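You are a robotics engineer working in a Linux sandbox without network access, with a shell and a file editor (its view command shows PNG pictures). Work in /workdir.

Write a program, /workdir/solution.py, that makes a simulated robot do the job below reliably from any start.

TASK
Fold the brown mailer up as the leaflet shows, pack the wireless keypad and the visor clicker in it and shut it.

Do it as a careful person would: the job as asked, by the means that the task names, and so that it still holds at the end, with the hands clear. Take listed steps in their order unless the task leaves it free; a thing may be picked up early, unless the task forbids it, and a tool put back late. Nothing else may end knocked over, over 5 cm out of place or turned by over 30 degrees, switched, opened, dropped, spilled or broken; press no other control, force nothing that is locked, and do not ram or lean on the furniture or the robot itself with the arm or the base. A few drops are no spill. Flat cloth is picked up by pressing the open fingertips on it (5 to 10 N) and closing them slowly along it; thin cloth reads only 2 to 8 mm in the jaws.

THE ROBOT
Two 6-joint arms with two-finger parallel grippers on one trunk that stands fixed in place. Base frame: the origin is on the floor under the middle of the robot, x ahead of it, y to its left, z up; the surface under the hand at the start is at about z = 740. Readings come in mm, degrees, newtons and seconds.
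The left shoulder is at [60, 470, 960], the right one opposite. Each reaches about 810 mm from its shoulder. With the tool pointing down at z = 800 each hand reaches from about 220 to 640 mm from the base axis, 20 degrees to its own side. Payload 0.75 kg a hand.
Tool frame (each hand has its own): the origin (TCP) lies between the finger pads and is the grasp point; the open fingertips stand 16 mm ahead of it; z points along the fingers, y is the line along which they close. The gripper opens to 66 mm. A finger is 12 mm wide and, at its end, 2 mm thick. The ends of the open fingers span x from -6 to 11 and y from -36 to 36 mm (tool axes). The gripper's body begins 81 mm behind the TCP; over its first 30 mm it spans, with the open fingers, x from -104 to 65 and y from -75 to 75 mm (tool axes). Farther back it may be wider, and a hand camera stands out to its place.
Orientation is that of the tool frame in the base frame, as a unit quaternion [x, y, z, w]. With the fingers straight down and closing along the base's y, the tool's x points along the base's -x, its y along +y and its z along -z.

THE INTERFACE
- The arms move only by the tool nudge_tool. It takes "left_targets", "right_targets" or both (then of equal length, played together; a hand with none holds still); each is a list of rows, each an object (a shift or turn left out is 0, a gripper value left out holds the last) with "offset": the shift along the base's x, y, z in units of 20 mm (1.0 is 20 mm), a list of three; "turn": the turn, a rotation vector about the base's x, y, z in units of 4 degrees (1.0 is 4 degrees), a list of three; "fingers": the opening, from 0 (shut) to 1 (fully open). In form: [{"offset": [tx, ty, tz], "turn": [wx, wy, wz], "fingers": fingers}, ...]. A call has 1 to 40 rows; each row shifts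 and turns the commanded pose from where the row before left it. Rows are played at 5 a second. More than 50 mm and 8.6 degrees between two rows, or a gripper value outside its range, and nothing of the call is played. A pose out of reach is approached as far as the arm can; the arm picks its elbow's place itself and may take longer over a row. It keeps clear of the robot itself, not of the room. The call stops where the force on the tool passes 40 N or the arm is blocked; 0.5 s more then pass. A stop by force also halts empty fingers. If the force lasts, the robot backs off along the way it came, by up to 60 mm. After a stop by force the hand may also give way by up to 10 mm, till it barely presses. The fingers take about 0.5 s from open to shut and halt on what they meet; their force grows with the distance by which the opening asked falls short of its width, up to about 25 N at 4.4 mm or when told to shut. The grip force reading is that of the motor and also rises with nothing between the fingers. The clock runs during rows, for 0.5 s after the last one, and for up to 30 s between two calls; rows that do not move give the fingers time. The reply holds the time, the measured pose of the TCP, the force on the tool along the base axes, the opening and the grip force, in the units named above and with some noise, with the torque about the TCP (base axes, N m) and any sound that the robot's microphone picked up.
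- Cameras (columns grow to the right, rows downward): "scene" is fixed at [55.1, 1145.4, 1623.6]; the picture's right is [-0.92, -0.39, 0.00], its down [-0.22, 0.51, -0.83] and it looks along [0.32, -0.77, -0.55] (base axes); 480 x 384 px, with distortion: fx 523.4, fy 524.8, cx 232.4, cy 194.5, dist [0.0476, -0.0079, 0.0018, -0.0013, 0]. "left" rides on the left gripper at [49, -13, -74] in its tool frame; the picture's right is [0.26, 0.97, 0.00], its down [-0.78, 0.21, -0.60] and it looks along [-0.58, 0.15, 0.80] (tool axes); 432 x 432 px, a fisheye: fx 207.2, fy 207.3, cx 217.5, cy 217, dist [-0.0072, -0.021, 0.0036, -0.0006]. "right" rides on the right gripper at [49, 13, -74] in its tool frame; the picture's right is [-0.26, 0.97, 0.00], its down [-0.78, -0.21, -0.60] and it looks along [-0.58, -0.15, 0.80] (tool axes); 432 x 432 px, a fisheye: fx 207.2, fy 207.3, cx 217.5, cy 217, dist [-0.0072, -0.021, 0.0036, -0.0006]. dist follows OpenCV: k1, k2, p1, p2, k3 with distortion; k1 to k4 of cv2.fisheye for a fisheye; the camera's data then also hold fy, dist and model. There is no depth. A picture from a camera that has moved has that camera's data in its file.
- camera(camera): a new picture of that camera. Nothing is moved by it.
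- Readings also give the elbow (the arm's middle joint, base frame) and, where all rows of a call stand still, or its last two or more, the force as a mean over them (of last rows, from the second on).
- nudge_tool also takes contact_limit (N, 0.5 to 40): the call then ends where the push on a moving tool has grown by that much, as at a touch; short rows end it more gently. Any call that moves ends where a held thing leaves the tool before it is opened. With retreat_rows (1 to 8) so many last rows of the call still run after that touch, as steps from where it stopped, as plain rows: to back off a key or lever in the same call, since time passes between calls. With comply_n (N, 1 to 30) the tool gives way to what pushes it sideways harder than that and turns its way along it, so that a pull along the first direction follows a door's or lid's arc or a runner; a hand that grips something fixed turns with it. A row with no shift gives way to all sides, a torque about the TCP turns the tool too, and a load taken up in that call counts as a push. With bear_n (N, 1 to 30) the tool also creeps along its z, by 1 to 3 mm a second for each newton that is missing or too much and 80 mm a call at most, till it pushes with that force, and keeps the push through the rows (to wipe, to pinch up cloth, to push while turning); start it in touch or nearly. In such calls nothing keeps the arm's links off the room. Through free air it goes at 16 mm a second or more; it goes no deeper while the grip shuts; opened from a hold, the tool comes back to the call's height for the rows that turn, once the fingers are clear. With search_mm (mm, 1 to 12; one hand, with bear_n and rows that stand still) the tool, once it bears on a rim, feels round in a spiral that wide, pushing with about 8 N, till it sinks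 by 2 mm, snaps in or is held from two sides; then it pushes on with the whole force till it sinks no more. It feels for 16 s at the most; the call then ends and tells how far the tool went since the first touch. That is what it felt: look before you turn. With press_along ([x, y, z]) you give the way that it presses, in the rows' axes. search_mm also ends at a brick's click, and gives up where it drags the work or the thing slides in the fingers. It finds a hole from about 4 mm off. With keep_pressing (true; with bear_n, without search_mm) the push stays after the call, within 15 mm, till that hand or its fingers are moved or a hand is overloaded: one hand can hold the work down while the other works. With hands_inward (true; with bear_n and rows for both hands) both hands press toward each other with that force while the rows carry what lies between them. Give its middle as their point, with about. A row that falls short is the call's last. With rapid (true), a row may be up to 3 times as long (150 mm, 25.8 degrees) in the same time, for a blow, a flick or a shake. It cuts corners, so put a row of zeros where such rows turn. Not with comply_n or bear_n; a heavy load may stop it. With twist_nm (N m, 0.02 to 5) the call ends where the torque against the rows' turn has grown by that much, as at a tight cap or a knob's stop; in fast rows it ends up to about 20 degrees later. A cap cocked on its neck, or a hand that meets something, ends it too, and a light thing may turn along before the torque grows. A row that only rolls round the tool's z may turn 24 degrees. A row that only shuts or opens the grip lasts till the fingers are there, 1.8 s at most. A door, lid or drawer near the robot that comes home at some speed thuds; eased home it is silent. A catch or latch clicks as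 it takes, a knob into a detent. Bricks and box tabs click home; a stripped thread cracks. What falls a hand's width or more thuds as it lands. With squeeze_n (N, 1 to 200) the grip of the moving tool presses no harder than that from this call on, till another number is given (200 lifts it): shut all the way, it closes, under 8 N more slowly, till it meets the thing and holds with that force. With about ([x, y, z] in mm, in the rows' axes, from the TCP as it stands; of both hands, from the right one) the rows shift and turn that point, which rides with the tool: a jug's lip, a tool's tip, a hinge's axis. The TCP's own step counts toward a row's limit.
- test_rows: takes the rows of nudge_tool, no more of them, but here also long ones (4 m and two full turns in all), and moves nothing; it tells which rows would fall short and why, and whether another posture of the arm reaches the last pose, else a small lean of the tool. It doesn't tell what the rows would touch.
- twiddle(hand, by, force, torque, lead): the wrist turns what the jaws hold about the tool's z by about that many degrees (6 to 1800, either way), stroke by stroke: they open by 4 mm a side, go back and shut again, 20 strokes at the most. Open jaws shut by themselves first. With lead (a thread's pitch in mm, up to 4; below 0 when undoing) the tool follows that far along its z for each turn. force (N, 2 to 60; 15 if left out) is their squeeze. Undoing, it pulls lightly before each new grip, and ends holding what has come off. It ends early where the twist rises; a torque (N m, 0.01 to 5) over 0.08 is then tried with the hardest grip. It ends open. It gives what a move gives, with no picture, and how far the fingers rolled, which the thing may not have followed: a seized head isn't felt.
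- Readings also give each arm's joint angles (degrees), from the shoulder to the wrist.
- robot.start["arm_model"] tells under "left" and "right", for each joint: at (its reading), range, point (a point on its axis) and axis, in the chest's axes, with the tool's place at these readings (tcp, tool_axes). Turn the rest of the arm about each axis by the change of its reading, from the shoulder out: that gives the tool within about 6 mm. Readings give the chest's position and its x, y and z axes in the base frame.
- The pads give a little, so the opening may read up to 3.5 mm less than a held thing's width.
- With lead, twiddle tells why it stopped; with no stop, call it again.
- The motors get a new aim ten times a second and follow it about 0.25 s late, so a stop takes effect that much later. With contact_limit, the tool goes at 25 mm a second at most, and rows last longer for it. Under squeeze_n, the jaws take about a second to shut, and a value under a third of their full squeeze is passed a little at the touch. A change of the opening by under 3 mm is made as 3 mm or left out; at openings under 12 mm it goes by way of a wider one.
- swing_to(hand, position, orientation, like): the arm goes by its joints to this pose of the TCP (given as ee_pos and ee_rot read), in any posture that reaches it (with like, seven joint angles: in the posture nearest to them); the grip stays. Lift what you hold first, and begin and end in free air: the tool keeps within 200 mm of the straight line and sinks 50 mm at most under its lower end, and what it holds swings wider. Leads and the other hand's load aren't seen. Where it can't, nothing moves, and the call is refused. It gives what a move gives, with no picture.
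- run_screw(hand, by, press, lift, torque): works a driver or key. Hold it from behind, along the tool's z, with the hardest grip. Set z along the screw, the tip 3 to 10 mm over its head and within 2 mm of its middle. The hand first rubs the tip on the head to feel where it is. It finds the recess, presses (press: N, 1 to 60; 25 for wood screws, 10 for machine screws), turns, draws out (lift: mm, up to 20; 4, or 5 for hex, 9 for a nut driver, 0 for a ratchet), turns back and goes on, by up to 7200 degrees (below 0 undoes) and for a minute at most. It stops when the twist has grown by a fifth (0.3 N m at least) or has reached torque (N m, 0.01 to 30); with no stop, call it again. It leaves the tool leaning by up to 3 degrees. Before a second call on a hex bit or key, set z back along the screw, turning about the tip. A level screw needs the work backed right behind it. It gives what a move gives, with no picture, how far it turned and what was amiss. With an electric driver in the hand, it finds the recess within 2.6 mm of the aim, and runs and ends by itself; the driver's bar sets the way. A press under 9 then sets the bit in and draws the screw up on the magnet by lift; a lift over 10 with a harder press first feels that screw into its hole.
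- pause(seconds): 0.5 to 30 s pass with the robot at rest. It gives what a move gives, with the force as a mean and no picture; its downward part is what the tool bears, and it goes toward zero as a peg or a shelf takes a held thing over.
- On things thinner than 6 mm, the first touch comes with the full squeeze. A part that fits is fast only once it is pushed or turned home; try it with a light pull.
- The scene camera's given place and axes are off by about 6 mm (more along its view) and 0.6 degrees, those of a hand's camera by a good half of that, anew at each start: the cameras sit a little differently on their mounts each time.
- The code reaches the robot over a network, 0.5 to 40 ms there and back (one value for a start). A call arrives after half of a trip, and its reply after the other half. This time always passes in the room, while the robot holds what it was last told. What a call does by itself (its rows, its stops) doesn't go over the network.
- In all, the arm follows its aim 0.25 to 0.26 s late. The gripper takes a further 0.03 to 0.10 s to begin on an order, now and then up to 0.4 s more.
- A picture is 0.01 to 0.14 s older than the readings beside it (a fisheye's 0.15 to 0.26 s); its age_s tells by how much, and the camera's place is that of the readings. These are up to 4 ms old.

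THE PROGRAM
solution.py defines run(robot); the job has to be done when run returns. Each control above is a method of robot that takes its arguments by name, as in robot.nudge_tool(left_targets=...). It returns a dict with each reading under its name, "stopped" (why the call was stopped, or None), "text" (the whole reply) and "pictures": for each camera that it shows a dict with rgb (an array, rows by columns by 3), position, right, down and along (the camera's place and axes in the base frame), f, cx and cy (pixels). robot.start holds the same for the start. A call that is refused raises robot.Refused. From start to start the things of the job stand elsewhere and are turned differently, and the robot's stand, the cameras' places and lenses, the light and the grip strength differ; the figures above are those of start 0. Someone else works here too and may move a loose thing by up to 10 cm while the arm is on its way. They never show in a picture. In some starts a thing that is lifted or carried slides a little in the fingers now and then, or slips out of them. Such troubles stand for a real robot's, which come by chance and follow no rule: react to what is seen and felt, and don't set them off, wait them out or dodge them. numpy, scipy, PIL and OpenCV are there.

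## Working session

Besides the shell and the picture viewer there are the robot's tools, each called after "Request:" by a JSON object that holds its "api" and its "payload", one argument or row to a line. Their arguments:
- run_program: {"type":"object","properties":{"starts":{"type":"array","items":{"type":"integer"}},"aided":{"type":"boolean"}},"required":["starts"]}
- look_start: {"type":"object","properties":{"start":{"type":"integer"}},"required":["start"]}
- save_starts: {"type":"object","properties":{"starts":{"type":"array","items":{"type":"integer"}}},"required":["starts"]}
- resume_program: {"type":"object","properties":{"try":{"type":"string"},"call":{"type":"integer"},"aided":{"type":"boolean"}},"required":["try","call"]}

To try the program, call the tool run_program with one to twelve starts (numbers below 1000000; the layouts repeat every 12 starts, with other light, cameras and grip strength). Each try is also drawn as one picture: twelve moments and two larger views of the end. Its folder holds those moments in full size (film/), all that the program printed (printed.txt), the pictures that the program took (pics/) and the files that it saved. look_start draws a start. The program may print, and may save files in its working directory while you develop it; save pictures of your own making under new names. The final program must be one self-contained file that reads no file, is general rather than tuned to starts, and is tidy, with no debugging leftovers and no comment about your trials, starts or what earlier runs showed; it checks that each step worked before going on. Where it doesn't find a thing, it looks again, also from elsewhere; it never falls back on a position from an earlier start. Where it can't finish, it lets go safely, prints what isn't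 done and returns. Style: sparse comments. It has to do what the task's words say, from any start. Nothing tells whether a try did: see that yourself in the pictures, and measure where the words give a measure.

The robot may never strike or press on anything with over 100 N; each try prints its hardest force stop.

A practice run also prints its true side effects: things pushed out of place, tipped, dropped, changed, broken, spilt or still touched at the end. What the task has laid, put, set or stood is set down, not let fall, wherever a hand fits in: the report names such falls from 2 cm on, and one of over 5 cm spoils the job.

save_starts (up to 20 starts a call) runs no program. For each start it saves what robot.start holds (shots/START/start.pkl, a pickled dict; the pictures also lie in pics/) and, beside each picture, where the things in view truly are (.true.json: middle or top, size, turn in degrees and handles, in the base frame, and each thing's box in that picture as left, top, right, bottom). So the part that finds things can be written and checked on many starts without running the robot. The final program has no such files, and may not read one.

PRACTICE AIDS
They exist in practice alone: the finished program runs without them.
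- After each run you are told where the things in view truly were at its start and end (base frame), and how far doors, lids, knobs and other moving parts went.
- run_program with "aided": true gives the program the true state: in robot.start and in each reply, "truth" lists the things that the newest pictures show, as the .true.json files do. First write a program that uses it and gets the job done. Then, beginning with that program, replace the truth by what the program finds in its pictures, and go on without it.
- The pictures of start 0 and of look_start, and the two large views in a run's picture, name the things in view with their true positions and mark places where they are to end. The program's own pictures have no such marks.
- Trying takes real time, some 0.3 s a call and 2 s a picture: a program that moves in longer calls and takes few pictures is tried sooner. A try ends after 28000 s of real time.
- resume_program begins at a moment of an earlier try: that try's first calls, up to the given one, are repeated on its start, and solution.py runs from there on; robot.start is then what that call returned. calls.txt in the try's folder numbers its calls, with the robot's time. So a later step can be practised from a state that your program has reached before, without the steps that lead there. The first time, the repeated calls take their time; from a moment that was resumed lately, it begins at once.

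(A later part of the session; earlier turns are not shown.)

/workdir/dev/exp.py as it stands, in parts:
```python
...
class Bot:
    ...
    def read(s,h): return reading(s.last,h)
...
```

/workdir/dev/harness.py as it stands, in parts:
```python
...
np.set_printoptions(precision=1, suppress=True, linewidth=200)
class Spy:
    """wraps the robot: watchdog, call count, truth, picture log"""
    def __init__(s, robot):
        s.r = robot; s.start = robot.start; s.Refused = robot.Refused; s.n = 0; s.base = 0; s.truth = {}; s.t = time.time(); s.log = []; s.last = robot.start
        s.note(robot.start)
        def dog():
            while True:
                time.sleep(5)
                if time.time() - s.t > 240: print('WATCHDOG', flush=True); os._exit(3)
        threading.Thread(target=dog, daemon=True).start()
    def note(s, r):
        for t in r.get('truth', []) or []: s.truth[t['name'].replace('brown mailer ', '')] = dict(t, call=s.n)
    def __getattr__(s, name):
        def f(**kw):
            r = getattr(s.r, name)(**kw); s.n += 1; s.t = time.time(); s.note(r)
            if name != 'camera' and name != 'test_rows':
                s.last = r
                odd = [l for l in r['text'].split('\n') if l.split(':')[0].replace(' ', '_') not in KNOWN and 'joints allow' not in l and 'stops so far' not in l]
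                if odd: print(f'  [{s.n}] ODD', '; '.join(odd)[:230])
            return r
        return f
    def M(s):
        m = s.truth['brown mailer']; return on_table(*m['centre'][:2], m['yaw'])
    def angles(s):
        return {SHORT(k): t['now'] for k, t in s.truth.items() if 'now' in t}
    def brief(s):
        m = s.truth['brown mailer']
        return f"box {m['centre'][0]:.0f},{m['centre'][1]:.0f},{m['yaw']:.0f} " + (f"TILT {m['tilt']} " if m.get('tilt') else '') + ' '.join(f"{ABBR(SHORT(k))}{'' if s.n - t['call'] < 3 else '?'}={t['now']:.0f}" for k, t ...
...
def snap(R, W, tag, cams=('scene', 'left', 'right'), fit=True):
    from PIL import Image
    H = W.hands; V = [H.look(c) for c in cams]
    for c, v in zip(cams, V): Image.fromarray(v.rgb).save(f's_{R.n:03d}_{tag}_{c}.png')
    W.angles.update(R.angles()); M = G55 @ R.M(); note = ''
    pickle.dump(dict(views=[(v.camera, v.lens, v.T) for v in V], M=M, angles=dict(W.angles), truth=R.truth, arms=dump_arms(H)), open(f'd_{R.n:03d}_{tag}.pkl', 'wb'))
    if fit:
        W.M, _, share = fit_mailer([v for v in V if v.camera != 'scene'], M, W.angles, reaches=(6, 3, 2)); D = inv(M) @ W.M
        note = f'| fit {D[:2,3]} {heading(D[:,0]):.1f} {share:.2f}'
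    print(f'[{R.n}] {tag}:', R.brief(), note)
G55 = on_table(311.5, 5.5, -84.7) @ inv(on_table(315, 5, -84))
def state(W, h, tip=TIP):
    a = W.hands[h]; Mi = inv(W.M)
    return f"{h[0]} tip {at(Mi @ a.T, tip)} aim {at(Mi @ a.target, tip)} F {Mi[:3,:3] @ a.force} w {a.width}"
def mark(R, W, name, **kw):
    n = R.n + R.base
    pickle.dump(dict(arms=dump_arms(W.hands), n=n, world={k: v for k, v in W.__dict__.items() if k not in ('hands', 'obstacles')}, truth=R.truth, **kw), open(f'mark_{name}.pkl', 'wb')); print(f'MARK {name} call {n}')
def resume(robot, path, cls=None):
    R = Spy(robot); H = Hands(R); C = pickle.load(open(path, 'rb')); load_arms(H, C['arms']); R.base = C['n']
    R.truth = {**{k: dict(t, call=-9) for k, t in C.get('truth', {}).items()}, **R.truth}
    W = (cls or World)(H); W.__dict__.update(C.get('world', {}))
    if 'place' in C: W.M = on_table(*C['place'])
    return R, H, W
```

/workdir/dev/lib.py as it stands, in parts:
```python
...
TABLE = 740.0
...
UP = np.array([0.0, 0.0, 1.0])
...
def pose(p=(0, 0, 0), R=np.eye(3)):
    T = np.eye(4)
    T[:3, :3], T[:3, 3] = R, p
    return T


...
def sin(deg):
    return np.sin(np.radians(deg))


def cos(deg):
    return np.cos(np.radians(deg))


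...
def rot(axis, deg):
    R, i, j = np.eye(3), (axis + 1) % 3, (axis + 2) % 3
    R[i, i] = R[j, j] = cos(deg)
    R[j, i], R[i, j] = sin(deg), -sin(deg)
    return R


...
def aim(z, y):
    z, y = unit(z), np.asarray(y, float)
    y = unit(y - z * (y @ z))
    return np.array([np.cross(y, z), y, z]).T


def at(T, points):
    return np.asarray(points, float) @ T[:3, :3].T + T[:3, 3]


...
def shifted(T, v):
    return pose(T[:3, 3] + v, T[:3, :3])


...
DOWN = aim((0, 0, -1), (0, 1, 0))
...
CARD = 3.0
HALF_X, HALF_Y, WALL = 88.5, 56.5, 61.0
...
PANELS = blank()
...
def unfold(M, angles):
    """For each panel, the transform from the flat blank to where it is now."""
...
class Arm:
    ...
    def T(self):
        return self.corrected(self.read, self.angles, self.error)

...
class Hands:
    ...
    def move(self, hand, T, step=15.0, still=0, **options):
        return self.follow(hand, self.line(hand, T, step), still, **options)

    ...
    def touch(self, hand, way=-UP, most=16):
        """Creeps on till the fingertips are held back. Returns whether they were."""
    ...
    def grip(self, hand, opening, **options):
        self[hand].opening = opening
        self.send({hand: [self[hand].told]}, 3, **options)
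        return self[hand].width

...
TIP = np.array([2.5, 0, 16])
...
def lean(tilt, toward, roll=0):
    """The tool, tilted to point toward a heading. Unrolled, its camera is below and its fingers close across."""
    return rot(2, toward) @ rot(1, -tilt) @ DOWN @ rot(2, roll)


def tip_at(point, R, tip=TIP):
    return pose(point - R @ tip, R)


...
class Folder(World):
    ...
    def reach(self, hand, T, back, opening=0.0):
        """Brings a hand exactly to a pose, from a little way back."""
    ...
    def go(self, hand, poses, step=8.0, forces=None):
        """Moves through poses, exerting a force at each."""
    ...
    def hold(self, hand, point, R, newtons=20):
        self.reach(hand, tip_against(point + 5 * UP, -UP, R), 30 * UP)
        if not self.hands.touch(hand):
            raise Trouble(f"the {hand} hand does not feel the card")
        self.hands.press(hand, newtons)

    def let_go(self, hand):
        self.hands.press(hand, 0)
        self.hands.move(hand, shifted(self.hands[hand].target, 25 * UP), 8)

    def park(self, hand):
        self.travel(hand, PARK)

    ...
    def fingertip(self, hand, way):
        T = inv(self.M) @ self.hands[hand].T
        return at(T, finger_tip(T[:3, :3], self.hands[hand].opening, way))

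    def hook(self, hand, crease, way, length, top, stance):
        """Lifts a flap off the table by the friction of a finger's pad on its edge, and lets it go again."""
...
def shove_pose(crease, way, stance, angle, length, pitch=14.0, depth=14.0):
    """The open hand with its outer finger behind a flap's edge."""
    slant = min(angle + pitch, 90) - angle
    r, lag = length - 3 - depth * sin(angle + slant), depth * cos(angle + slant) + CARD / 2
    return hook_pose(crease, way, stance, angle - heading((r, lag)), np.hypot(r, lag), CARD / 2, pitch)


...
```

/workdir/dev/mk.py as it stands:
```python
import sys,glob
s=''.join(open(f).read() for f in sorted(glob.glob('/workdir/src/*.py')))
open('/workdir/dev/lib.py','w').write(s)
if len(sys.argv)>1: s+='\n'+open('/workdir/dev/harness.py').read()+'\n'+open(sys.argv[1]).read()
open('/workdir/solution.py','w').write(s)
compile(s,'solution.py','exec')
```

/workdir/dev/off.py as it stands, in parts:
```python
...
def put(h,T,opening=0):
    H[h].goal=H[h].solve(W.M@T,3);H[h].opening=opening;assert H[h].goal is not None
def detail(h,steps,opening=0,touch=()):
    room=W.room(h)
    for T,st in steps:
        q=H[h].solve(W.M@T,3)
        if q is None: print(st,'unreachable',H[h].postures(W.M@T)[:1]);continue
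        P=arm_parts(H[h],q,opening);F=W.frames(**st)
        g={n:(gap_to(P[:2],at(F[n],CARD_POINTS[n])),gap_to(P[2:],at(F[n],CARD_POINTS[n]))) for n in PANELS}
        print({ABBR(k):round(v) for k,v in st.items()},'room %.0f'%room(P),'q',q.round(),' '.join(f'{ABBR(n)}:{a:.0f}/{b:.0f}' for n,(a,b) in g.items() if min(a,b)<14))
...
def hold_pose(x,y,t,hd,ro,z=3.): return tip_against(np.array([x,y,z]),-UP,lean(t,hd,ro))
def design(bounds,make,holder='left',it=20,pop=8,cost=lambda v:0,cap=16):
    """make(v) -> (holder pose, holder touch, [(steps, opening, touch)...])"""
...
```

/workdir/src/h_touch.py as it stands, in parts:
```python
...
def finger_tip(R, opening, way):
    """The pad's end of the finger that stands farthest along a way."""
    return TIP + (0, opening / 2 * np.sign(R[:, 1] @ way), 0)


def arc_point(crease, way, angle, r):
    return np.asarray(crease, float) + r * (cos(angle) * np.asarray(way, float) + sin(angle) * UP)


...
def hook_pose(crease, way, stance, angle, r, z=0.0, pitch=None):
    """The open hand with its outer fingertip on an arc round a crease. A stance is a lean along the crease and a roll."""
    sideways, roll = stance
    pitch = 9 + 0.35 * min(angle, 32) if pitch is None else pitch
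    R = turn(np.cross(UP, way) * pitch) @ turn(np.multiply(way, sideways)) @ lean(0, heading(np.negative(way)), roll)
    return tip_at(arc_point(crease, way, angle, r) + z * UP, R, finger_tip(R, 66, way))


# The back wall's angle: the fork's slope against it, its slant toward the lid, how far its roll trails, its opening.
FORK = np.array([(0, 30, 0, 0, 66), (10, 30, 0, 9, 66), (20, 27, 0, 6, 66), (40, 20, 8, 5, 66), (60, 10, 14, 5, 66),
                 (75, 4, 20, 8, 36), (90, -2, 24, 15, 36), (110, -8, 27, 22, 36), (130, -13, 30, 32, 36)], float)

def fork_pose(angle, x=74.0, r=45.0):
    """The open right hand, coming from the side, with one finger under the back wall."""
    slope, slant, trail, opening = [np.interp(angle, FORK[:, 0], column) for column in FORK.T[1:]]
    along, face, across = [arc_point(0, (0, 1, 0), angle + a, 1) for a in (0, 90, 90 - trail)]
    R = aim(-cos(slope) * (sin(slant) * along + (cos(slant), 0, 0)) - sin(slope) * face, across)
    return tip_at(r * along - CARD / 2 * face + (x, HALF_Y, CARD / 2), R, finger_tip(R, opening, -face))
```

```bash
cd /workdir
python3 - <<'EOF'
s=open('/workdir/src/h_touch.py').read()
s=s.replace("(75, 4, 20, 8, 36), (90, -2, 24, 15, 36), (110, -8, 27, 22, 36), (130, -13, 30, 32, 36)]","(70, 3, 18, 2, 66),\n                 (70.01, 3, 18, 2, 9), (85, -6, 22, 0, 9), (105, -8, 24, 3, 9), (115, -8, 26, 9, 9), (130, -8, 28, 20, 9)]").replace("(60, 10, 14, 5, 66),\n                 (70","(60, 10, 14, 5, 66), (70")
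open('/workdir/src/h_touch.py','w').write(s)
EOF
python3 dev/mk.py; cat > dev/t6.py <<'EOF'
exec(open('/workdir/dev/off.py').read())
if sys.argv[1]=='f':
  for a in (70,71,85,105,115,120,126): detail('right',[(fork_pose(a),{'back':a})],66 if a<=70 else 9)
top=int(sys.argv[2])
def make(v):
    return hold_pose(*v),('floor',),[([(hook_pose((104,56.5,0),(0,1,0),(0,-90),a,58),{'back':a}) for a in (0,50)],66,list(PANELS)),([(fork_pose(70),{'back':70})],66,list(PANELS)),([(fork_pose(100),{'back':top})],9,list(PANELS))]
design([(30,60),(-42,-15),(25,60),(30,110),(-180,180)],make,cost=lambda v:100*max(0,abs(lean(*v[2:])[2,1])-.57)-.1*v[1])
EOF
(timeout 500 python3 dev/t6.py n 120 > v/a.txt &) ; timeout 500 python3 dev/t6.py f 126; sleep 3; cat v/a.txt
```

```text
{'back': 70} room 20 q [  24.   47.  103.   99.   64. -127.] back:1/30 lid:6/30 Rbe:-2/29 Rwing:1/22
{'back': 71} room 10 q [  23.   50.   96.   96.   65. -124.] back:1/30 lid:6/30 Rbe:-1/29 Rwing:1/20
{'back': 85} room 20 q [  23.   49.   95.   89.   64. -134.] back:2/30 lid:5/30 Rbe:2/30 Rwing:2/17
{'back': 105} room 25 q [  26.   44.  105.   96.   56. -155.] back:2/30 lid:5/30 Rbe:2/30 Rwing:-1/14
{'back': 115} room 25 q [  28.   41.  111.  105.   52. -165.] back:1/30 lid:6/30 Rbe:2/30 Rwing:-4/12
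{'back': 120} room 23 q [  29.   40.  113.  110.   50. -171.] back:1/30 lid:5/30 Rbe:1/30 Rwing:-5/11
{'back': 126} unreachable [array([  30.4,   40. ,  116.1,  117.1,   49.7, -177.5])]Traceback (most recent call last):
    calc_energies = list(
        self._mapwrapper(self.func, parameters_pop[0:S])
    )
    return self.f(x, *self.args)
           ~~~~~~^^^^^^^^^^^^^^^
  File "<string>", line 37, in score
  File "<string>", line 803, in rate
  File "<string>", line 683, in card_points
    return _nx.concatenate(arrs, 0, dtype=dtype, casting=casting)
           ~~~~~~~~~~~~~~~^^^^^^^^^^^^^^^^^^^^^^^^^^^^^^^^^^^^^^^
ValueError: need at least one array to concatenate

The above exception was the direct cause of the following exception:

Traceback (most recent call last):
  File "/workdir/dev/t6.py", line 7, in <module>
    design([(30,60),(-42,-15),(25,60),(30,110),(-180,180)],make,cost=lambda v:100*max(0,abs(lean(*v[2:])[2,1])-.57)-.1*v[1])
    ~~~~~~^^^^^^^^^^^^^^^^^^^^^^^^^^^^^^^^^^^^^^^^^^^^^^^^^^^^^^^^^^^^^^^^^^^^^^^^^^^^^^^^^^^^^^^^^^^^^^^^^^^^^^^^^^^^^^^^^^
  File "<string>", line 40, in design
RuntimeError: The map-like callable must be of the form f(func, iterable), returning a sequence of numbers the same length as 'iterable'
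Traceback (most recent call last):
  File "<string>", line 37, in score
  File "<string>", line 803, in rate
  File "<string>", line 683, in card_points
ValueError: need at least one array to concatenate

The above exception was the direct cause of the following exception:

Traceback (most recent call last):
  File "/workdir/dev/t6.py", line 7, in <module>
    design([(30,60),(-42,-15),(25,60),(30,110),(-180,180)],make,cost=lambda v:100*max(0,abs(lean(*v[2:])[2,1])-.57)-.1*v[1])
    ~~~~~~^^^^^^^^^^^^^^^^^^^^^^^^^^^^^^^^^^^^^^^^^^^^^^^^^^^^^^^^^^^^^^^^^^^^^^^^^^^^^^^^^^^^^^^^^^^^^^^^^^^^^^^^^^^^^^^^^^
  File "<string>", line 40, in design
RuntimeError: The map-like callable must be of the form f(func, iterable), returning a sequence of numbers the same length as 'iterable'
```

```bash
cd /workdir && python3 - <<'EOF'
s=open('/workdir/src/h_touch.py').read()
i=s.index("# The back wall's angle")
s=s[:i]+'''# The back wall's angle: the fork's slope against it, its slant toward the lid and how far its roll trails.
FORK = np.array([(0, 30, 0, 0), (10, 30, 0, 9), (20, 27, 0, 6), (40, 20, 8, 5), (60, 10, 14, 5), (70, 3, 18, 2),
                 (85, -6, 21, 0), (105, -8, 22, 3), (112, -8, 23, 7), (132, -13, 28, 33)], float)


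def fork_pose(angle, opening=66.0, x=74.0, r=45.0):
    """The right hand, coming from the side, with one finger under the back wall."""
    slope, slant, trail = [np.interp(angle, FORK[:, 0], column) for column in FORK.T[1:]]
    along, face, across = [arc_point(0, (0, 1, 0), angle + a, 1) for a in (0, 90, 90 - trail)]
    R = aim(-cos(slope) * (sin(slant) * along + (cos(slant), 0, 0)) - sin(slope) * face, across)
    return tip_at(r * along - CARD / 2 * face + (x, HALF_Y, CARD / 2), R, finger_tip(R, opening, -face))
'''
open('/workdir/src/h_touch.py','w').write(s)
EOF
python3 dev/mk.py; cat > dev/t6.py <<'EOF'
exec(open('/workdir/dev/off.py').read())
if sys.argv[1]=='f':
  for a,w in ((70,66),(70,9),(85,9),(105,9),(112,9),(112,30),(122,30),(130,30)): detail('right',[(fork_pose(a,w),{'back':a})],w)
top=int(sys.argv[2]);ALL=list(PANELS)[1:]
def make(v):
    return hold_pose(*v),('floor',),[([(hook_pose((104,56.5,0),(0,1,0),(0,-90),a,58),{'back':a}) for a in (0,50)],66,ALL),([(fork_pose(70),{'back':70})],66,ALL),([(fork_pose(100,9),{'back':top})],9,ALL)]
design([(30,60),(-42,-15),(25,60),(30,110),(-180,180)],make,cost=lambda v:100*max(0,abs(lean(*v[2:])[2,1])-.57)-.1*v[1])
EOF
(timeout 500 python3 dev/t6.py n 122 > v/a.txt 2>&1 &) ; timeout 500 python3 dev/t6.py f 128 2>&1 | tail -30; sleep 3; tail -9 v/a.txt
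```

```text
{'back': 70} room 20 q [  24.   47.  103.   99.   64. -127.] back:1/30 lid:6/30 Rbe:-2/29 Rwing:1/22
{'back': 70} room 10 q [  23.   50.   96.   96.   65. -123.] back:1/30 lid:6/30 Rbe:-2/29 Rwing:1/21
{'back': 85} room 18 q [  23.   49.   95.   90.   65. -135.] back:2/30 lid:5/30 Rbe:2/30 Rwing:3/18
{'back': 105} room 21 q [  25.   45.  105.   97.   59. -157.] back:2/30 lid:5/30 Rbe:1/30 Rwing:-0/16
{'back': 112} room 21 q [  26.   43.  108.  102.   56. -163.] back:1/30 lid:6/30 Rbe:2/30 Rwing:-2/15
{'back': 112} room 19 q [  27.   43.  111.  104.   56. -166.] back:1/30 lid:6/30 Rbe:2/30 Rwing:6/15
{'back': 122} room 21 q [  29.   40.  114.  109.   51. -166.] back:1/30 lid:8/30 Rbe:1/30 Rwing:5/11
{'back': 130} room 21 q [  31.   39.  117.  115.   48. -168.] back:0/30 lid:9/30 Rbe:1/30 Rwing:-0/10
best [  60.  -15.   52.   53. -147.] -12.8
{'back': 0} room -9 q [ 70.  52.  84. -98.  26. -92.] floor:4/21 front:11/-6 Lfe:30/-1
{'back': 128} room -9 q [ 70.  52.  84. -98.  26. -92.] floor:4/21 front:11/-6 lid:21/-8 tuck:30/11 Lfe:30/-1
{'back': 0} room 30 q [ 38.  54.  61.   6.  72. 126.] floor:12/30 back:12/30 Rbe:0/30 Router:9/30 Rwing:7/30
{'back': 50} room 30 q [ 37.  55.  52.  12.  90. 125.] back:11/30 lid:-1/4 tuck:18/9 Rbe:1/30 Rwing:-4/-8
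{'back': 70} room 20 q [  24.   47.  103.   99.   64. -127.] back:1/30 lid:6/30 Rbe:-2/29 Rwing:1/22
{'back': 128} room 22 q [  25.   46.  102.   95.   60. -151.] back:9/30 Rbe:3/30
best [ 43. -15.  36.  52. 162.] -12.8
{'back': 0} room 3 q [ 66.  50.  79. -42.  25. -99.] floor:3/30
{'back': 122} room 3 q [ 66.  50.  79. -42.  25. -99.] floor:3/30 lid:19/-8 tuck:30/13 Lwing:30/14
{'back': 0} room 30 q [ 38.  54.  61.   6.  72. 126.] floor:12/30 back:12/30 Rbe:0/30 Router:9/30 Rwing:7/30
{'back': 50} room 30 q [ 37.  55.  52.  12.  90. 125.] back:11/30 lid:-1/4 tuck:18/9 Rbe:1/30 Rwing:-4/-8
{'back': 70} room 20 q [  24.   47.  103.   99.   64. -127.] back:1/30 lid:6/30 Rbe:-2/29 Rwing:1/22
{'back': 122} room 22 q [  25.   46.  102.   95.   60. -151.] back:5/30 lid:12/30 Rbe:-2/30 Rwing:10/21
```

```bash
cd /workdir && sed -i 's/for a in (0,50)/for a in (0,30)/' dev/t6.py; (timeout 500 python3 dev/t6.py n 122 > v/a.txt 2>&1 &) ; timeout 500 python3 dev/t6.py n 128 2>&1 | tail -30; sleep 3; tail -9 v/a.txt
```

```text
best [ 55. -35.  43.  90.  39.] 5.8
{'back': 0} room 11 q [ 76.  65.  50. -48.  63.  60.] floor:2/30 front:8/30
{'back': 128} room 11 q [ 76.  65.  50. -48.  63.  60.] floor:2/30 front:8/30 lid:30/12 tuck:30/13
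{'back': 0} room 30 q [ 38.  54.  61.   6.  72. 126.] floor:12/30 back:12/30 Rbe:0/30 Router:9/30 Rwing:7/30
{'back': 30} room 30 q [ 36.  59.  47.  11.  90. 124.] back:12/30 lid:14/18 Rbe:1/30 Rwing:1/17
{'back': 70} room 20 q [  24.   47.  103.   99.   64. -127.] back:1/30 lid:6/30 Rbe:-2/29 Rwing:1/22
{'back': 128} room 22 q [  25.   46.  102.   95.   60. -151.] back:9/30 Rbe:3/30
best [ 59. -23.  44.  89.  37.] 9.6
{'back': 0} room 12 q [ 75.  66.  48. -49.  62.  60.] floor:2/30 front:11/27
{'back': 122} room 12 q [ 75.  66.  48. -49.  62.  60.] floor:2/30 front:11/27
{'back': 0} room 30 q [ 38.  54.  61.   6.  72. 126.] floor:12/30 back:12/30 Rbe:0/30 Router:9/30 Rwing:7/30
{'back': 30} room 30 q [ 36.  59.  47.  11.  90. 124.] back:12/30 lid:14/18 Rbe:1/30 Rwing:1/17
{'back': 70} room 20 q [  24.   47.  103.   99.   64. -127.] back:1/30 lid:6/30 Rbe:-2/29 Rwing:1/22
{'back': 122} room 22 q [  25.   46.  102.   95.   60. -151.] back:5/30 lid:12/30 Rbe:-2/30 Rwing:10/21
```

```bash
cd /workdir && cat > dev/e5.py <<'EOF'
def run(robot):
    R,H,W=resume(robot,'/workdir/runs/019_start55/mark_held.pkl',Folder);h='right'
    W.let_go('left');snap(R,W,'start');Mi=inv(W.M)
    k=R.truth['wireless keypad'];print(k)
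    G=pose((*k['centre'][:2],TABLE+20),rot(2,k['yaw']+90)@DOWN);W.reach(h,Mi@G,40*UP,66.);print(H.grip(h,0))
    H.move(h,shifted(G,40*UP));G=pose((340,-420,TABLE+20),G[:3,:3]);H.move(h,shifted(G,40*UP),25);H.move(h,G,8);H.grip(h,66);H.move(h,shifted(G,50*UP))
    W.hold('left',np.array([55,-30,3.]),lean(43,89,38),22);snap(R,W,'held');mark(R,W,'held')
    c,w,st=(104,56.5,0),(0,1,0),(0,-90)
    for k in range(3):
        W.hook(h,c,w,58,44,st);snap(R,W,'hooked');a0=W.angles['back']
        if a0>6: break
    mark(R,W,'hooked');T=fork_pose(0,66,146,44)
    W.reach(h,shifted(T,9*UP),(0,0,40),66.);print(H.touch(h),W.fingertip(h,-UP));z=W.fingertip(h,-UP)[2]+1.5
    W.go(h,[shifted(T,(z+1)*UP)]);snap(R,W,'before')
    W.go(h,[shifted(fork_pose(0,66,x,44),z*UP) for x in (140,72)],5);print(W.fingertip(h,-UP),state(W,h));snap(R,W,'under')
    for lo,hi,w in ((10,70,66),(70,90,9),(90,112,9),(112,130,30)):
        H[h].opening=w
        W.go(h,[fork_pose(a,w) for a in np.linspace(lo,hi,5)],8,[arc_point(0,(0,1,0),a+90,a/18) for a in np.linspace(lo,hi,5)]);print(state(W,h));snap(R,W,f'a{hi}')
    R.pause(seconds=8);snap(R,W,'over')
    W.go(h,[fork_pose(a,30) for a in (115,100,85,75)]);W.go(h,[shifted(fork_pose(75,30),(0,12,0)),shifted(fork_pose(75,30),(80,15,35))]);W.let_go('left');snap(R,W,'back')
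    mark(R,W,'back')
    W.park('right');W.hold('left',np.array([-50,-8,3.]),lean(43,-9,228),22);snap(R,W,'held')
    c,w,st=(-22,-56.5,0),(0,-1,0),(0,-90)
    for k in range(3):
        W.hook('right',c,w,61,58,st);snap(R,W,'hooked');a0=W.angles['front']
        if a0>15: break
    W.let_go('left');W.park('right');snap(R,W,'free');W.hold('left',np.array([-15,33,3.]),lean(30,37,140),22);snap(R,W,'held2');mark(R,W,'held2')
    c,st=(60,-56.5,0),(-11,-90)
    W.reach('right',shifted(shove_pose(c,w,st,a0,61,8),(0,-8,0)),30*UP,66.)
    for lo,hi in ((a0,60),(60,100),(100,142)):
        W.go('right',[shove_pose(c,w,st,a,61,min(16,a/2.5)) for a in np.linspace(lo,hi,6)],8,[arc_point(0,w,a+90,a/22) for a in np.linspace(lo,hi,6)]);print(state(W,'right'));snap(R,W,f'a{hi}')
    R.pause(seconds=8);snap(R,W,'over')
    W.go('right',[shove_pose(c,w,st,a,61) for a in range(130,59,-10)]+[hook_pose(c,w,st,75,85,pitch=15)]);snap(R,W,'front')
    W.let_go('left');W.park('right');W.park('left');snap(R,W,'front');mark(R,W,'front')
EOF
python3 - <<'EOF'
s=open('/workdir/dev/harness.py').read()
s=s.replace("    print(f'[{R.n}] {tag}:', R.brief(), note)\n","    print(f'[{R.n}] {tag}:', R.brief(), note)\n    assert not STRICT or R.truth['brown mailer'].get('tilt', 0) < 25 and norm((M - W.M)[:3, 3]) < 12, 'box lost'\nSTRICT = True\n")
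s=s.replace("                if odd: print(f'  [{s.n}] ODD', '; '.join(odd)[:230])\n","                if odd: print(f'  [{s.n}] ODD', '; '.join(odd)[:170]); s.odd = s.__dict__.get('odd', 0) + 1; assert s.odd < ODDS, 'too odd'\n")
s=s.replace("class Spy:","ODDS = 5\nclass Spy:")
open('/workdir/dev/harness.py','w').write(s)
EOF
python3 dev/mk.py dev/e5.py
```

```text
(no output)
```

Request:
{"api": "resume_program", "payload": {
  "try": "019_start55",
  "call": 89,
  "aided": true
}}

```text
start 55: the program ran to its end; ended at 415 s after 219 calls; force stops 0; side effects: none; picture: runs/038_start55/film.png
truly, at the start (base frame, mm): brown mailer middle [315.0, 5.0, 741.0], turned -84.0 degrees; wireless keypad middle [530.0, -281.0, 749.0], turned -144.0 degrees; brown mailer inside top [319.0, 5.0, 743.0], turned -84.0 degrees; visor clicker middle [429.0, 254.0, 748.0], turned 108.0 degrees; brown mailer right back ear middle [411.0, -96.0, 741.0], turned to 0.0 degrees (shut 90.0, open 0.0); brown mailer right wall top middle [330.0, -148.0, 741.0], turned to 0.0 degrees (shut 90.0, open 0.0); brown mailer right inner wall middle [333.0, -181.0, 741.0], turned to 0.0 degrees (shut 90.0, open 0.0); brown mailer right outer wall middle [327.0, -114.0, 741.0], turned to -0.0 degrees (shut 90.0, open 0.0); brown mailer right lid wing middle [497.0, -77.0, 741.0], turned to 0.0 degrees (shut 90.0, open 0.0); brown mailer right front ear middle [240.0, -113.0, 741.0], turned to -0.0 degrees (shut 90.0, open 0.0); brown mailer back wall middle [401.0, 13.0, 741.0], turned to -0.0 degrees (shut 90.0, open 0.0); brown mailer lid middle [486.0, 22.0, 741.0], turned to -0.0 degrees (shut 90.0, open 0.0); brown mailer front wall middle [228.0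, -4.0, 741.0], turned to 0.0 degrees (shut 90.0, open 0.0); brown mailer left outer wall middle [303.0, 123.0, 741.0], turned to -0.0 degrees (shut 90.0, open 0.0); brown mailer left front ear middle [219.0, 105.0, 741.0], turned to -0.0 degrees (shut 90.0, open 0.0); brown mailer left wall top middle [300.0, 157.0, 741.0], turned to 0.0 degrees (shut 90.0, open 0.0)
truly, at the end (base frame, mm): brown mailer middle [379.0, -35.0, 741.0], turned -91.0 degrees; wireless keypad middle [344.0, -420.0, 749.0], turned -144.0 degrees; brown mailer inside top [383.0, -35.0, 743.0], turned -91.0 degrees; visor clicker middle [429.0, 254.0, 748.0], turned 108.0 degrees; brown mailer right lid wing middle [467.0, -136.0, 853.0], turned to -1.3 degrees (shut 90.0, open 0.0); brown mailer right inner wall middle [376.0, -221.0, 742.0], turned to -0.0 degrees (shut 90.0, open 0.0); brown mailer right back ear middle [439.0, -146.0, 770.0], turned to 6.3 degrees (shut 90.0, open 0.0); brown mailer left lid wing middle [469.0, 63.0, 854.0], turned to 0.0 degrees (shut 90.0, open 0.0); brown mailer tuck flap middle [491.0, -37.0, 931.0], turned to -0.0 degrees (shut 90.0, open 0.0); brown mailer right wall top middle [377.0, -188.0, 742.0], turned to 0.9 degrees (shut 90.0, open 0.0); mailer leaflet middle [659.0, 360.0, 873.0], turned -89.0 degrees; brown mailer left inner wall middle [382.0, 151.0, 742.0], turned to -0.0 degrees (shut 90.0, open 0.0); brown mailer right front ear middle [315.0, -144.0, 770.0], turned to -8.5 degrees (shut 90.0, open 0.0); brown mailer right outer wall middle [377.0, -154.0, 742.0], turned to 0.0 degrees (shut 90.0, open 0.0); brown mailer lid middle [468.0, -36.0, 853.0], turned to -0.6 degrees (shut 90.0, open 0.0); brown mailer left wall top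 middle [381.0, 118.0, 742.0], turned to 0.6 degrees (shut 90.0, open 0.0)
truly, parts that move: brown mailer right back ear turns from 90 (shut) to 0 (open) degrees: 0 at the start, -0.2 to 26.1 on the way, 6.3 at the end; brown mailer right wall top turns from 90 (shut) to 0 (open) degrees: 0 at the start, 0 to 1.1 on the way, 0.9 at the end; brown mailer right inner wall turns from 90 (shut) to 0 (open) degrees: 0 at the start, 0 to 0 on the way, -0 at the end; brown mailer right outer wall turns from 90 (shut) to 0 (open) degrees: -0 at the start, -0.1 to 0.4 on the way, 0 at the end; brown mailer right lid wing turns from 90 (shut) to 0 (open) degrees: 0 at the start, -1.4 to 0 on the way, -1.3 at the end; brown mailer right front ear turns from 90 (shut) to 0 (open) degrees: -0 at the start, -21.8 to 0.1 on the way, -8.5 at the end; brown mailer back wall turns from 90 (shut) to 0 (open) degrees: -0 at the start, -0 to 133.4 on the way, 74.2 at the end; brown mailer lid turns from 90 (shut) to 0 (open) degrees: -0 at the start, -3.6 to -0 on the way, -0.6 at the end
 [ 1.4 40.3 36.6] 54.42917452780605
[68] hooked: box 375,-31,-91 back=8 Rbe=10 | fit [1.5 1.4] 0.4 0.64
MARK hooked call 157
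True [144.8 101.7   3.1]
[85] before: box 376,-31,-91 back=8 Rbe=10 | fit [-0.6  3.3] 0.9 0.71
[ 72.8 103.4   3.9] r tip [ 56.5 103.4  32.6] aim [ 55.5 100.5  33.2] F [ 3.4 -2.1  1.6] w 66.1
[89] under: box 376,-31,-91 back=12 Rbe=26 | fit [-2.9  4.9] 0.4 0.63
r tip [73.  44.8 52.5] aim [72.  42.5 55. ] F [ 3.6 -0.7  1.7] w 66.1
[93] a70: box 376,-31,-91 back=63 Rbe=13 | fit [-1.5 -0.6] 0.0 0.56
r tip [71.6 53.  49.3] aim [74.5 53.5 46.7] F [-3.2  9.3 -4.6] w 9.0
[97] a90: box 375,-31,-91 back=94 Rbe=7 | fit [0.9 3.1] 1.2 0.66
r tip [70.7 36.6 45.1] aim [74.4 36.7 42.8] F [-5.5 10.9 -3.8] w 9.5
[101] a112: box 375,-31,-91 back=110 Rbe=5 | fit [0.7 2.1] 1.2 0.82
r tip [71.7 13.4 34.8] aim [73.5 14.  34.1] F [-3.1  8.8 -2.4] w 31.1
[105] a130: box 375,-31,-91 back=133 lid=-3 | fit [ 0.2 -1.2] 1.3 0.80
[109] over: box 375,-31,-91 back=133 lid=-4 | fit [0.7 0.2] 0.5 0.73
[116] back: box 375,-31,-91 back=76 Rbe=6 | fit [2.8 1.1] 0.9 0.63
MARK back call 205
[129] held: box 376,-33,-91 back=74 Rbe=6 | fit [-0.4  1.8] 0.1 0.86
touch [ -21. -121.    1.]
in [ -20.1 -116.3    1.4] [ 10.  -15.8   8.6]
up [  8.7 -23.1  43.6] 49.35453600037124
[149] hooked: box 377,-34,-91 back=74 front=6 Rbe=6 | fit [-2.8  1.4] 0.3 0.81
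touch [ -21.  -120.8    1.2]
in [ -18.4 -115.4    1.1] [ 11.9 -15.4  12.2]
up [  5.2 -29.8  43.7] 52.92610388381194
[168] hooked: box 378,-34,-91 back=74 front=26 Rbe=6 | fit [-5.9  0.6] 0.1 0.72
[174] free: box 378,-34,-91 back=74 front=26 Rbe=6 | fit [-1.4  0.8] 0.5 0.62
[189] held2: box 379,-35,-91 back=74 front=26 Rbe=6 | fit [0.7 0.1] 0.8 0.69
MARK held2 call 278
r tip [ 59.7 -51.5  45.3] aim [ 60.  -51.2  46.6] F [-0.5 -3.7 -5.2] w 66.1
[196] a60: box 379,-35,-91 back=74 front=57 Rbe=6 | fit [-1.2  1.9] 0.1 0.62
r tip [ 61.  -17.5  53.8] aim [ 60.  -18.6  54.2] F [ 4.8 -8.2  2.3] w 66.1
[200] a100: box 379,-35,-91 back=74 front=102 Rbe=6 | fit [-2.3  0.9] 0.3 0.71
r tip [61.3  8.  39.6] aim [60.   9.  38.9] F [ 7.  -8.7 12.1] w 66.1
[204] a142: box 379,-35,-91 back=74 front=142 Lfe=-12 Rbe=6 Rfe=-12 | fit [-2.7  2. ] 0.1 0.53
[208] over: box 379,-35,-91 back=74 front=144 Lfe=-22 Rbe=6 Rfe=-22 | fit [-2.5  1.8] 0.2 0.59
[212] front: box 379,-35,-91 back=74 front=85 Lfe=-8 Rbe=6 Rfe=-8 | fit [-2.   0.6] 0.6 0.62
[219] front: box 379,-35,-91 back?=74 front?=85 Lfe?=-8 Rbe=6 Rfe=-8 | fit [-1.9  1.8] 0.5 0.80
MARK front call 308
```

```bash
cd /workdir
cp dev/e5.py dev/e5_walls.py
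cat > dev/sd.py <<'EOF'
def mirror(T): return np.diag([-1.,1,1,1])@T@np.diag([1.,-1,1,1])
def side(o,th,h='right'): return {h+' outer':o,h+' top':th/2,h+' inner':th/2}
def stance_of(t,sideways,roll): return rot(1,t)@rot(0,sideways)@lean(0,180,roll)
def roll_pose(o,th,t,y=0,sideways=0,roll=90,r1=42):
    F=unfold(np.eye(4),side(o,th));R=stance_of(t,sideways,roll)
    lead=at(F['right inner'],(156.3+r1,y,0));out=R[:,1]*np.sign(R[0,1]);O=F['right outer']
    w=np.clip((O[:3,3]-lead)@O[:3,2]/(out@O[:3,2]) if out@O[:3,2]<-.1 else 99,0,62)
    lead=lead-F['right inner'][:3,2]*max(0,-2*out@F['right inner'][:3,2])
    return tip_at(lead+out*w/2,R),w
def curl_pose(o,th,y=0,sideways=0,roll=90,pitch=20):
    F=unfold(np.eye(4),side(o,th));c=at(F['right inner'],(156.3,y,1.5))-(0,0,1.5)
    return shove_pose(c,(1,0,0),(0,roll),o+th,58.7,pitch,16)
ROLL=((25,40,52),(38,60,56),(50,85,56),(70,95,42),(90,105,28),(90,125,22),(90,145,14),(90,165,5),(90,180,0))
EOF
cat > dev/t6.py <<'EOF'
exec(open('/workdir/dev/off.py').read());exec(open('/workdir/dev/sd.py').read())
W.angles={'back':75,'front':84,'right back ear':83,'right front ear':83}
put('left',hold_pose(-50,-8,43,-9,228));detail('left',[(hold_pose(-50,-8,43,-9,228),{})])
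for roll in (90,-90):
  print(roll)
  detail('right',[(hook_pose((153,0,0),(1,0,0),(0,roll),a,62),side(0,a)) for a in (0,55)]+[(curl_pose(o,th,roll=roll),side(o,th)) for o,th in ((0,20),(30,55),(55,100))],66)
  for o,th,t in ROLL:
    T,w=roll_pose(o,th,t,roll=roll);print(round(w),at(T,TIP).round(),end=' ');detail('right',[(T,side(o,th))],w)
EOF
timeout 100 python3 dev/t6.py
```

```text
{} room 25 q [42. 45. 95. 71. 37. 17.] floor:2/30 Lfe:19/7 Louter:14/25
90
{'Router': 0, 'Rtop': 0, 'Rinner': 0} room 30 q [ 36.  30. 110.  13.  35.  25.] Router:9/30 Rtop:8/30 Rinner:0/30
{'Router': 0, 'Rtop': 28, 'Rinner': 28} room 30 q [ 34.  22. 112.  28.  38.  12.] Rinner:0/30
{'Router': 0, 'Rtop': 10, 'Rinner': 10} room 30 q [ 32.  28. 114.  34.  31.   4.] Rinner:-1/30
{'Router': 30, 'Rtop': 28, 'Rinner': 28} room 30 q [ 38.  22. 105.  24.  42.  22.] Rinner:2/30
{'Router': 55, 'Rtop': 50, 'Rinner': 50} room 30 q [45. 29. 94. 20. 45. 32.] tuck:30/1 Rinner:3/30
31 [179.  -0.  57.] {'Router': 25, 'Rtop': 20, 'Rinner': 20} room 30 q [ 17.  28. 124.  84.  49. -54.] Rinner:1/30
41 [147.  -0.  70.] {'Router': 38, 'Rtop': 30, 'Rinner': 30} room 30 q [ 20.  29. 122.  89.  51. -54.] Rinner:2/30
50 [113.  -0.  65.] {'Router': 50, 'Rtop': 42, 'Rinner': 42} room 30 q [ 26.  31. 119.  92.  48. -53.] Router:2/30 Rtop:2/30 Rinner:2/30
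52 [85. -0. 60.] {'Router': 70, 'Rtop': 48, 'Rinner': 48} room 30 q [ 34.  29. 112.  72.  36. -27.] Rfe:12/30 Rbe:12/30 Router:1/30 Rtop:8/30 Rinner:2/30
54 [66. -0. 44.] {'Router': 90, 'Rtop': 52, 'Rinner': 52} room 30 q [ 41.  32. 102.  40.  33.   9.] Rfe:2/30 Rbe:5/30 Router:3/30 Rinner:2/30 Rwing:30/3
46 [69. -0. 34.] {'Router': 90, 'Rtop': 62, 'Rinner': 62} room 30 q [43. 33. 99. 28. 35. 21.] lid:30/12 Rfe:1/30 Rbe:3/30 Router:3/30 Rinner:2/30 Rwing:30/-4
35 [73. -0. 27.] {'Router': 90, 'Rtop': 72, 'Rinner': 72} room 30 q [45. 35. 95. 15. 41. 34.] lid:30/3 tuck:30/12 Rfe:0/30 Rbe:2/30 Router:2/30 Rtop:11/30 Rinner:1/30 Rwing:30/-11
21 [80. -0. 22.] {'Router': 90, 'Rtop': 82, 'Rinner': 82} room 30 q [47. 38. 89.  4. 49. 44.] lid:30/-9 tuck:30/-3 Rfe:-0/30 Rbe:1/30 Router:1/30 Rtop:5/30 Rinner:1/30 Rwing:30/-15
10 [85. -0. 20.] {'Router': 90, 'Rtop': 90, 'Rinner': 90} room 30 q [48. 40. 86.  0. 54. 48.] lid:30/-15 tuck:30/-3 Rfe:-1/30 Rbe:0/30 Router:2/30 Rtop:2/30 Rinner:1/30 Rwing:30/-15
-90
{'Router': 0, 'Rtop': 0, 'Rinner': 0} room 30 q [  36.   30.  111.   13.   35. -154.] Router:9/30 Rtop:8/30 Rinner:0/30
{'Router': 0, 'Rtop': 28, 'Rinner': 28} room 30 q [  34.   22.  113.   28.   37. -168.] Rinner:0/30
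{'right outer': 0, 'right top': 10.0, 'right inner': 10.0} unreachable [array([  32.2,   27.4,  115.4,   34.4,   30.8, -176.6])]
{'Router': 30, 'Rtop': 28, 'Rinner': 28} room 30 q [  39.   22.  106.   24.   42. -158.] Rinner:2/30
{'Router': 55, 'Rtop': 50, 'Rinner': 50} room 30 q [  45.   28.   95.   20.   44. -148.] Rinner:3/30
31 [179.  -0.  57.] {'Router': 25, 'Rtop': 20, 'Rinner': 20} room 30 q [ 17.  28. 125.  84.  49. 125.] Rinner:1/30
41 [147.  -0.  70.] {'Router': 38, 'Rtop': 30, 'Rinner': 30} room 30 q [ 21.  28. 123.  89.  51. 125.] Rinner:2/30
50 [113.  -0.  65.] {'Router': 50, 'Rtop': 42, 'Rinner': 42} room 30 q [ 26.  31. 120.  93.  48. 126.] Router:2/30 Rtop:2/30 Rinner:2/30
52 [85. -0. 60.] {'Router': 70, 'Rtop': 48, 'Rinner': 48} room 30 q [ 34.  28. 113.  73.  35. 153.] Rfe:11/30 Rbe:12/30 Router:1/30 Rtop:8/30 Rinner:2/30
54 [66. -0. 44.] {'Router': 90, 'Rtop': 52, 'Rinner': 52} room 30 q [  41.   31.  103.   41.   33. -171.] Rfe:2/30 Rbe:5/30 Router:3/30 Rinner:2/30
46 [69. -0. 34.] {'Router': 90, 'Rtop': 62, 'Rinner': 62} room 30 q [  43.   33.  100.   29.   35. -159.] Rfe:1/30 Rbe:3/30 Router:3/30 Rinner:2/30
35 [73. -0. 27.] {'Router': 90, 'Rtop': 72, 'Rinner': 72} room 30 q [  45.   35.   96.   15.   40. -145.] Rfe:0/30 Rbe:2/30 Router:2/30 Rtop:11/30 Rinner:1/30
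21 [80. -0. 22.] {'Router': 90, 'Rtop': 82, 'Rinner': 82} room 30 q [  48.   38.   90.    4.   49. -135.] Rfe:-0/30 Rbe:1/30 Router:1/30 Rtop:5/30 Rinner:1/30
10 [85. -0. 20.] {'Router': 90, 'Rtop': 90, 'Rinner': 90} room 30 q [  49.   39.   87.    0.   54. -131.] Rfe:-1/30 Rbe:-0/30 Router:2/30 Rtop:2/30 Rinner:1/30
```

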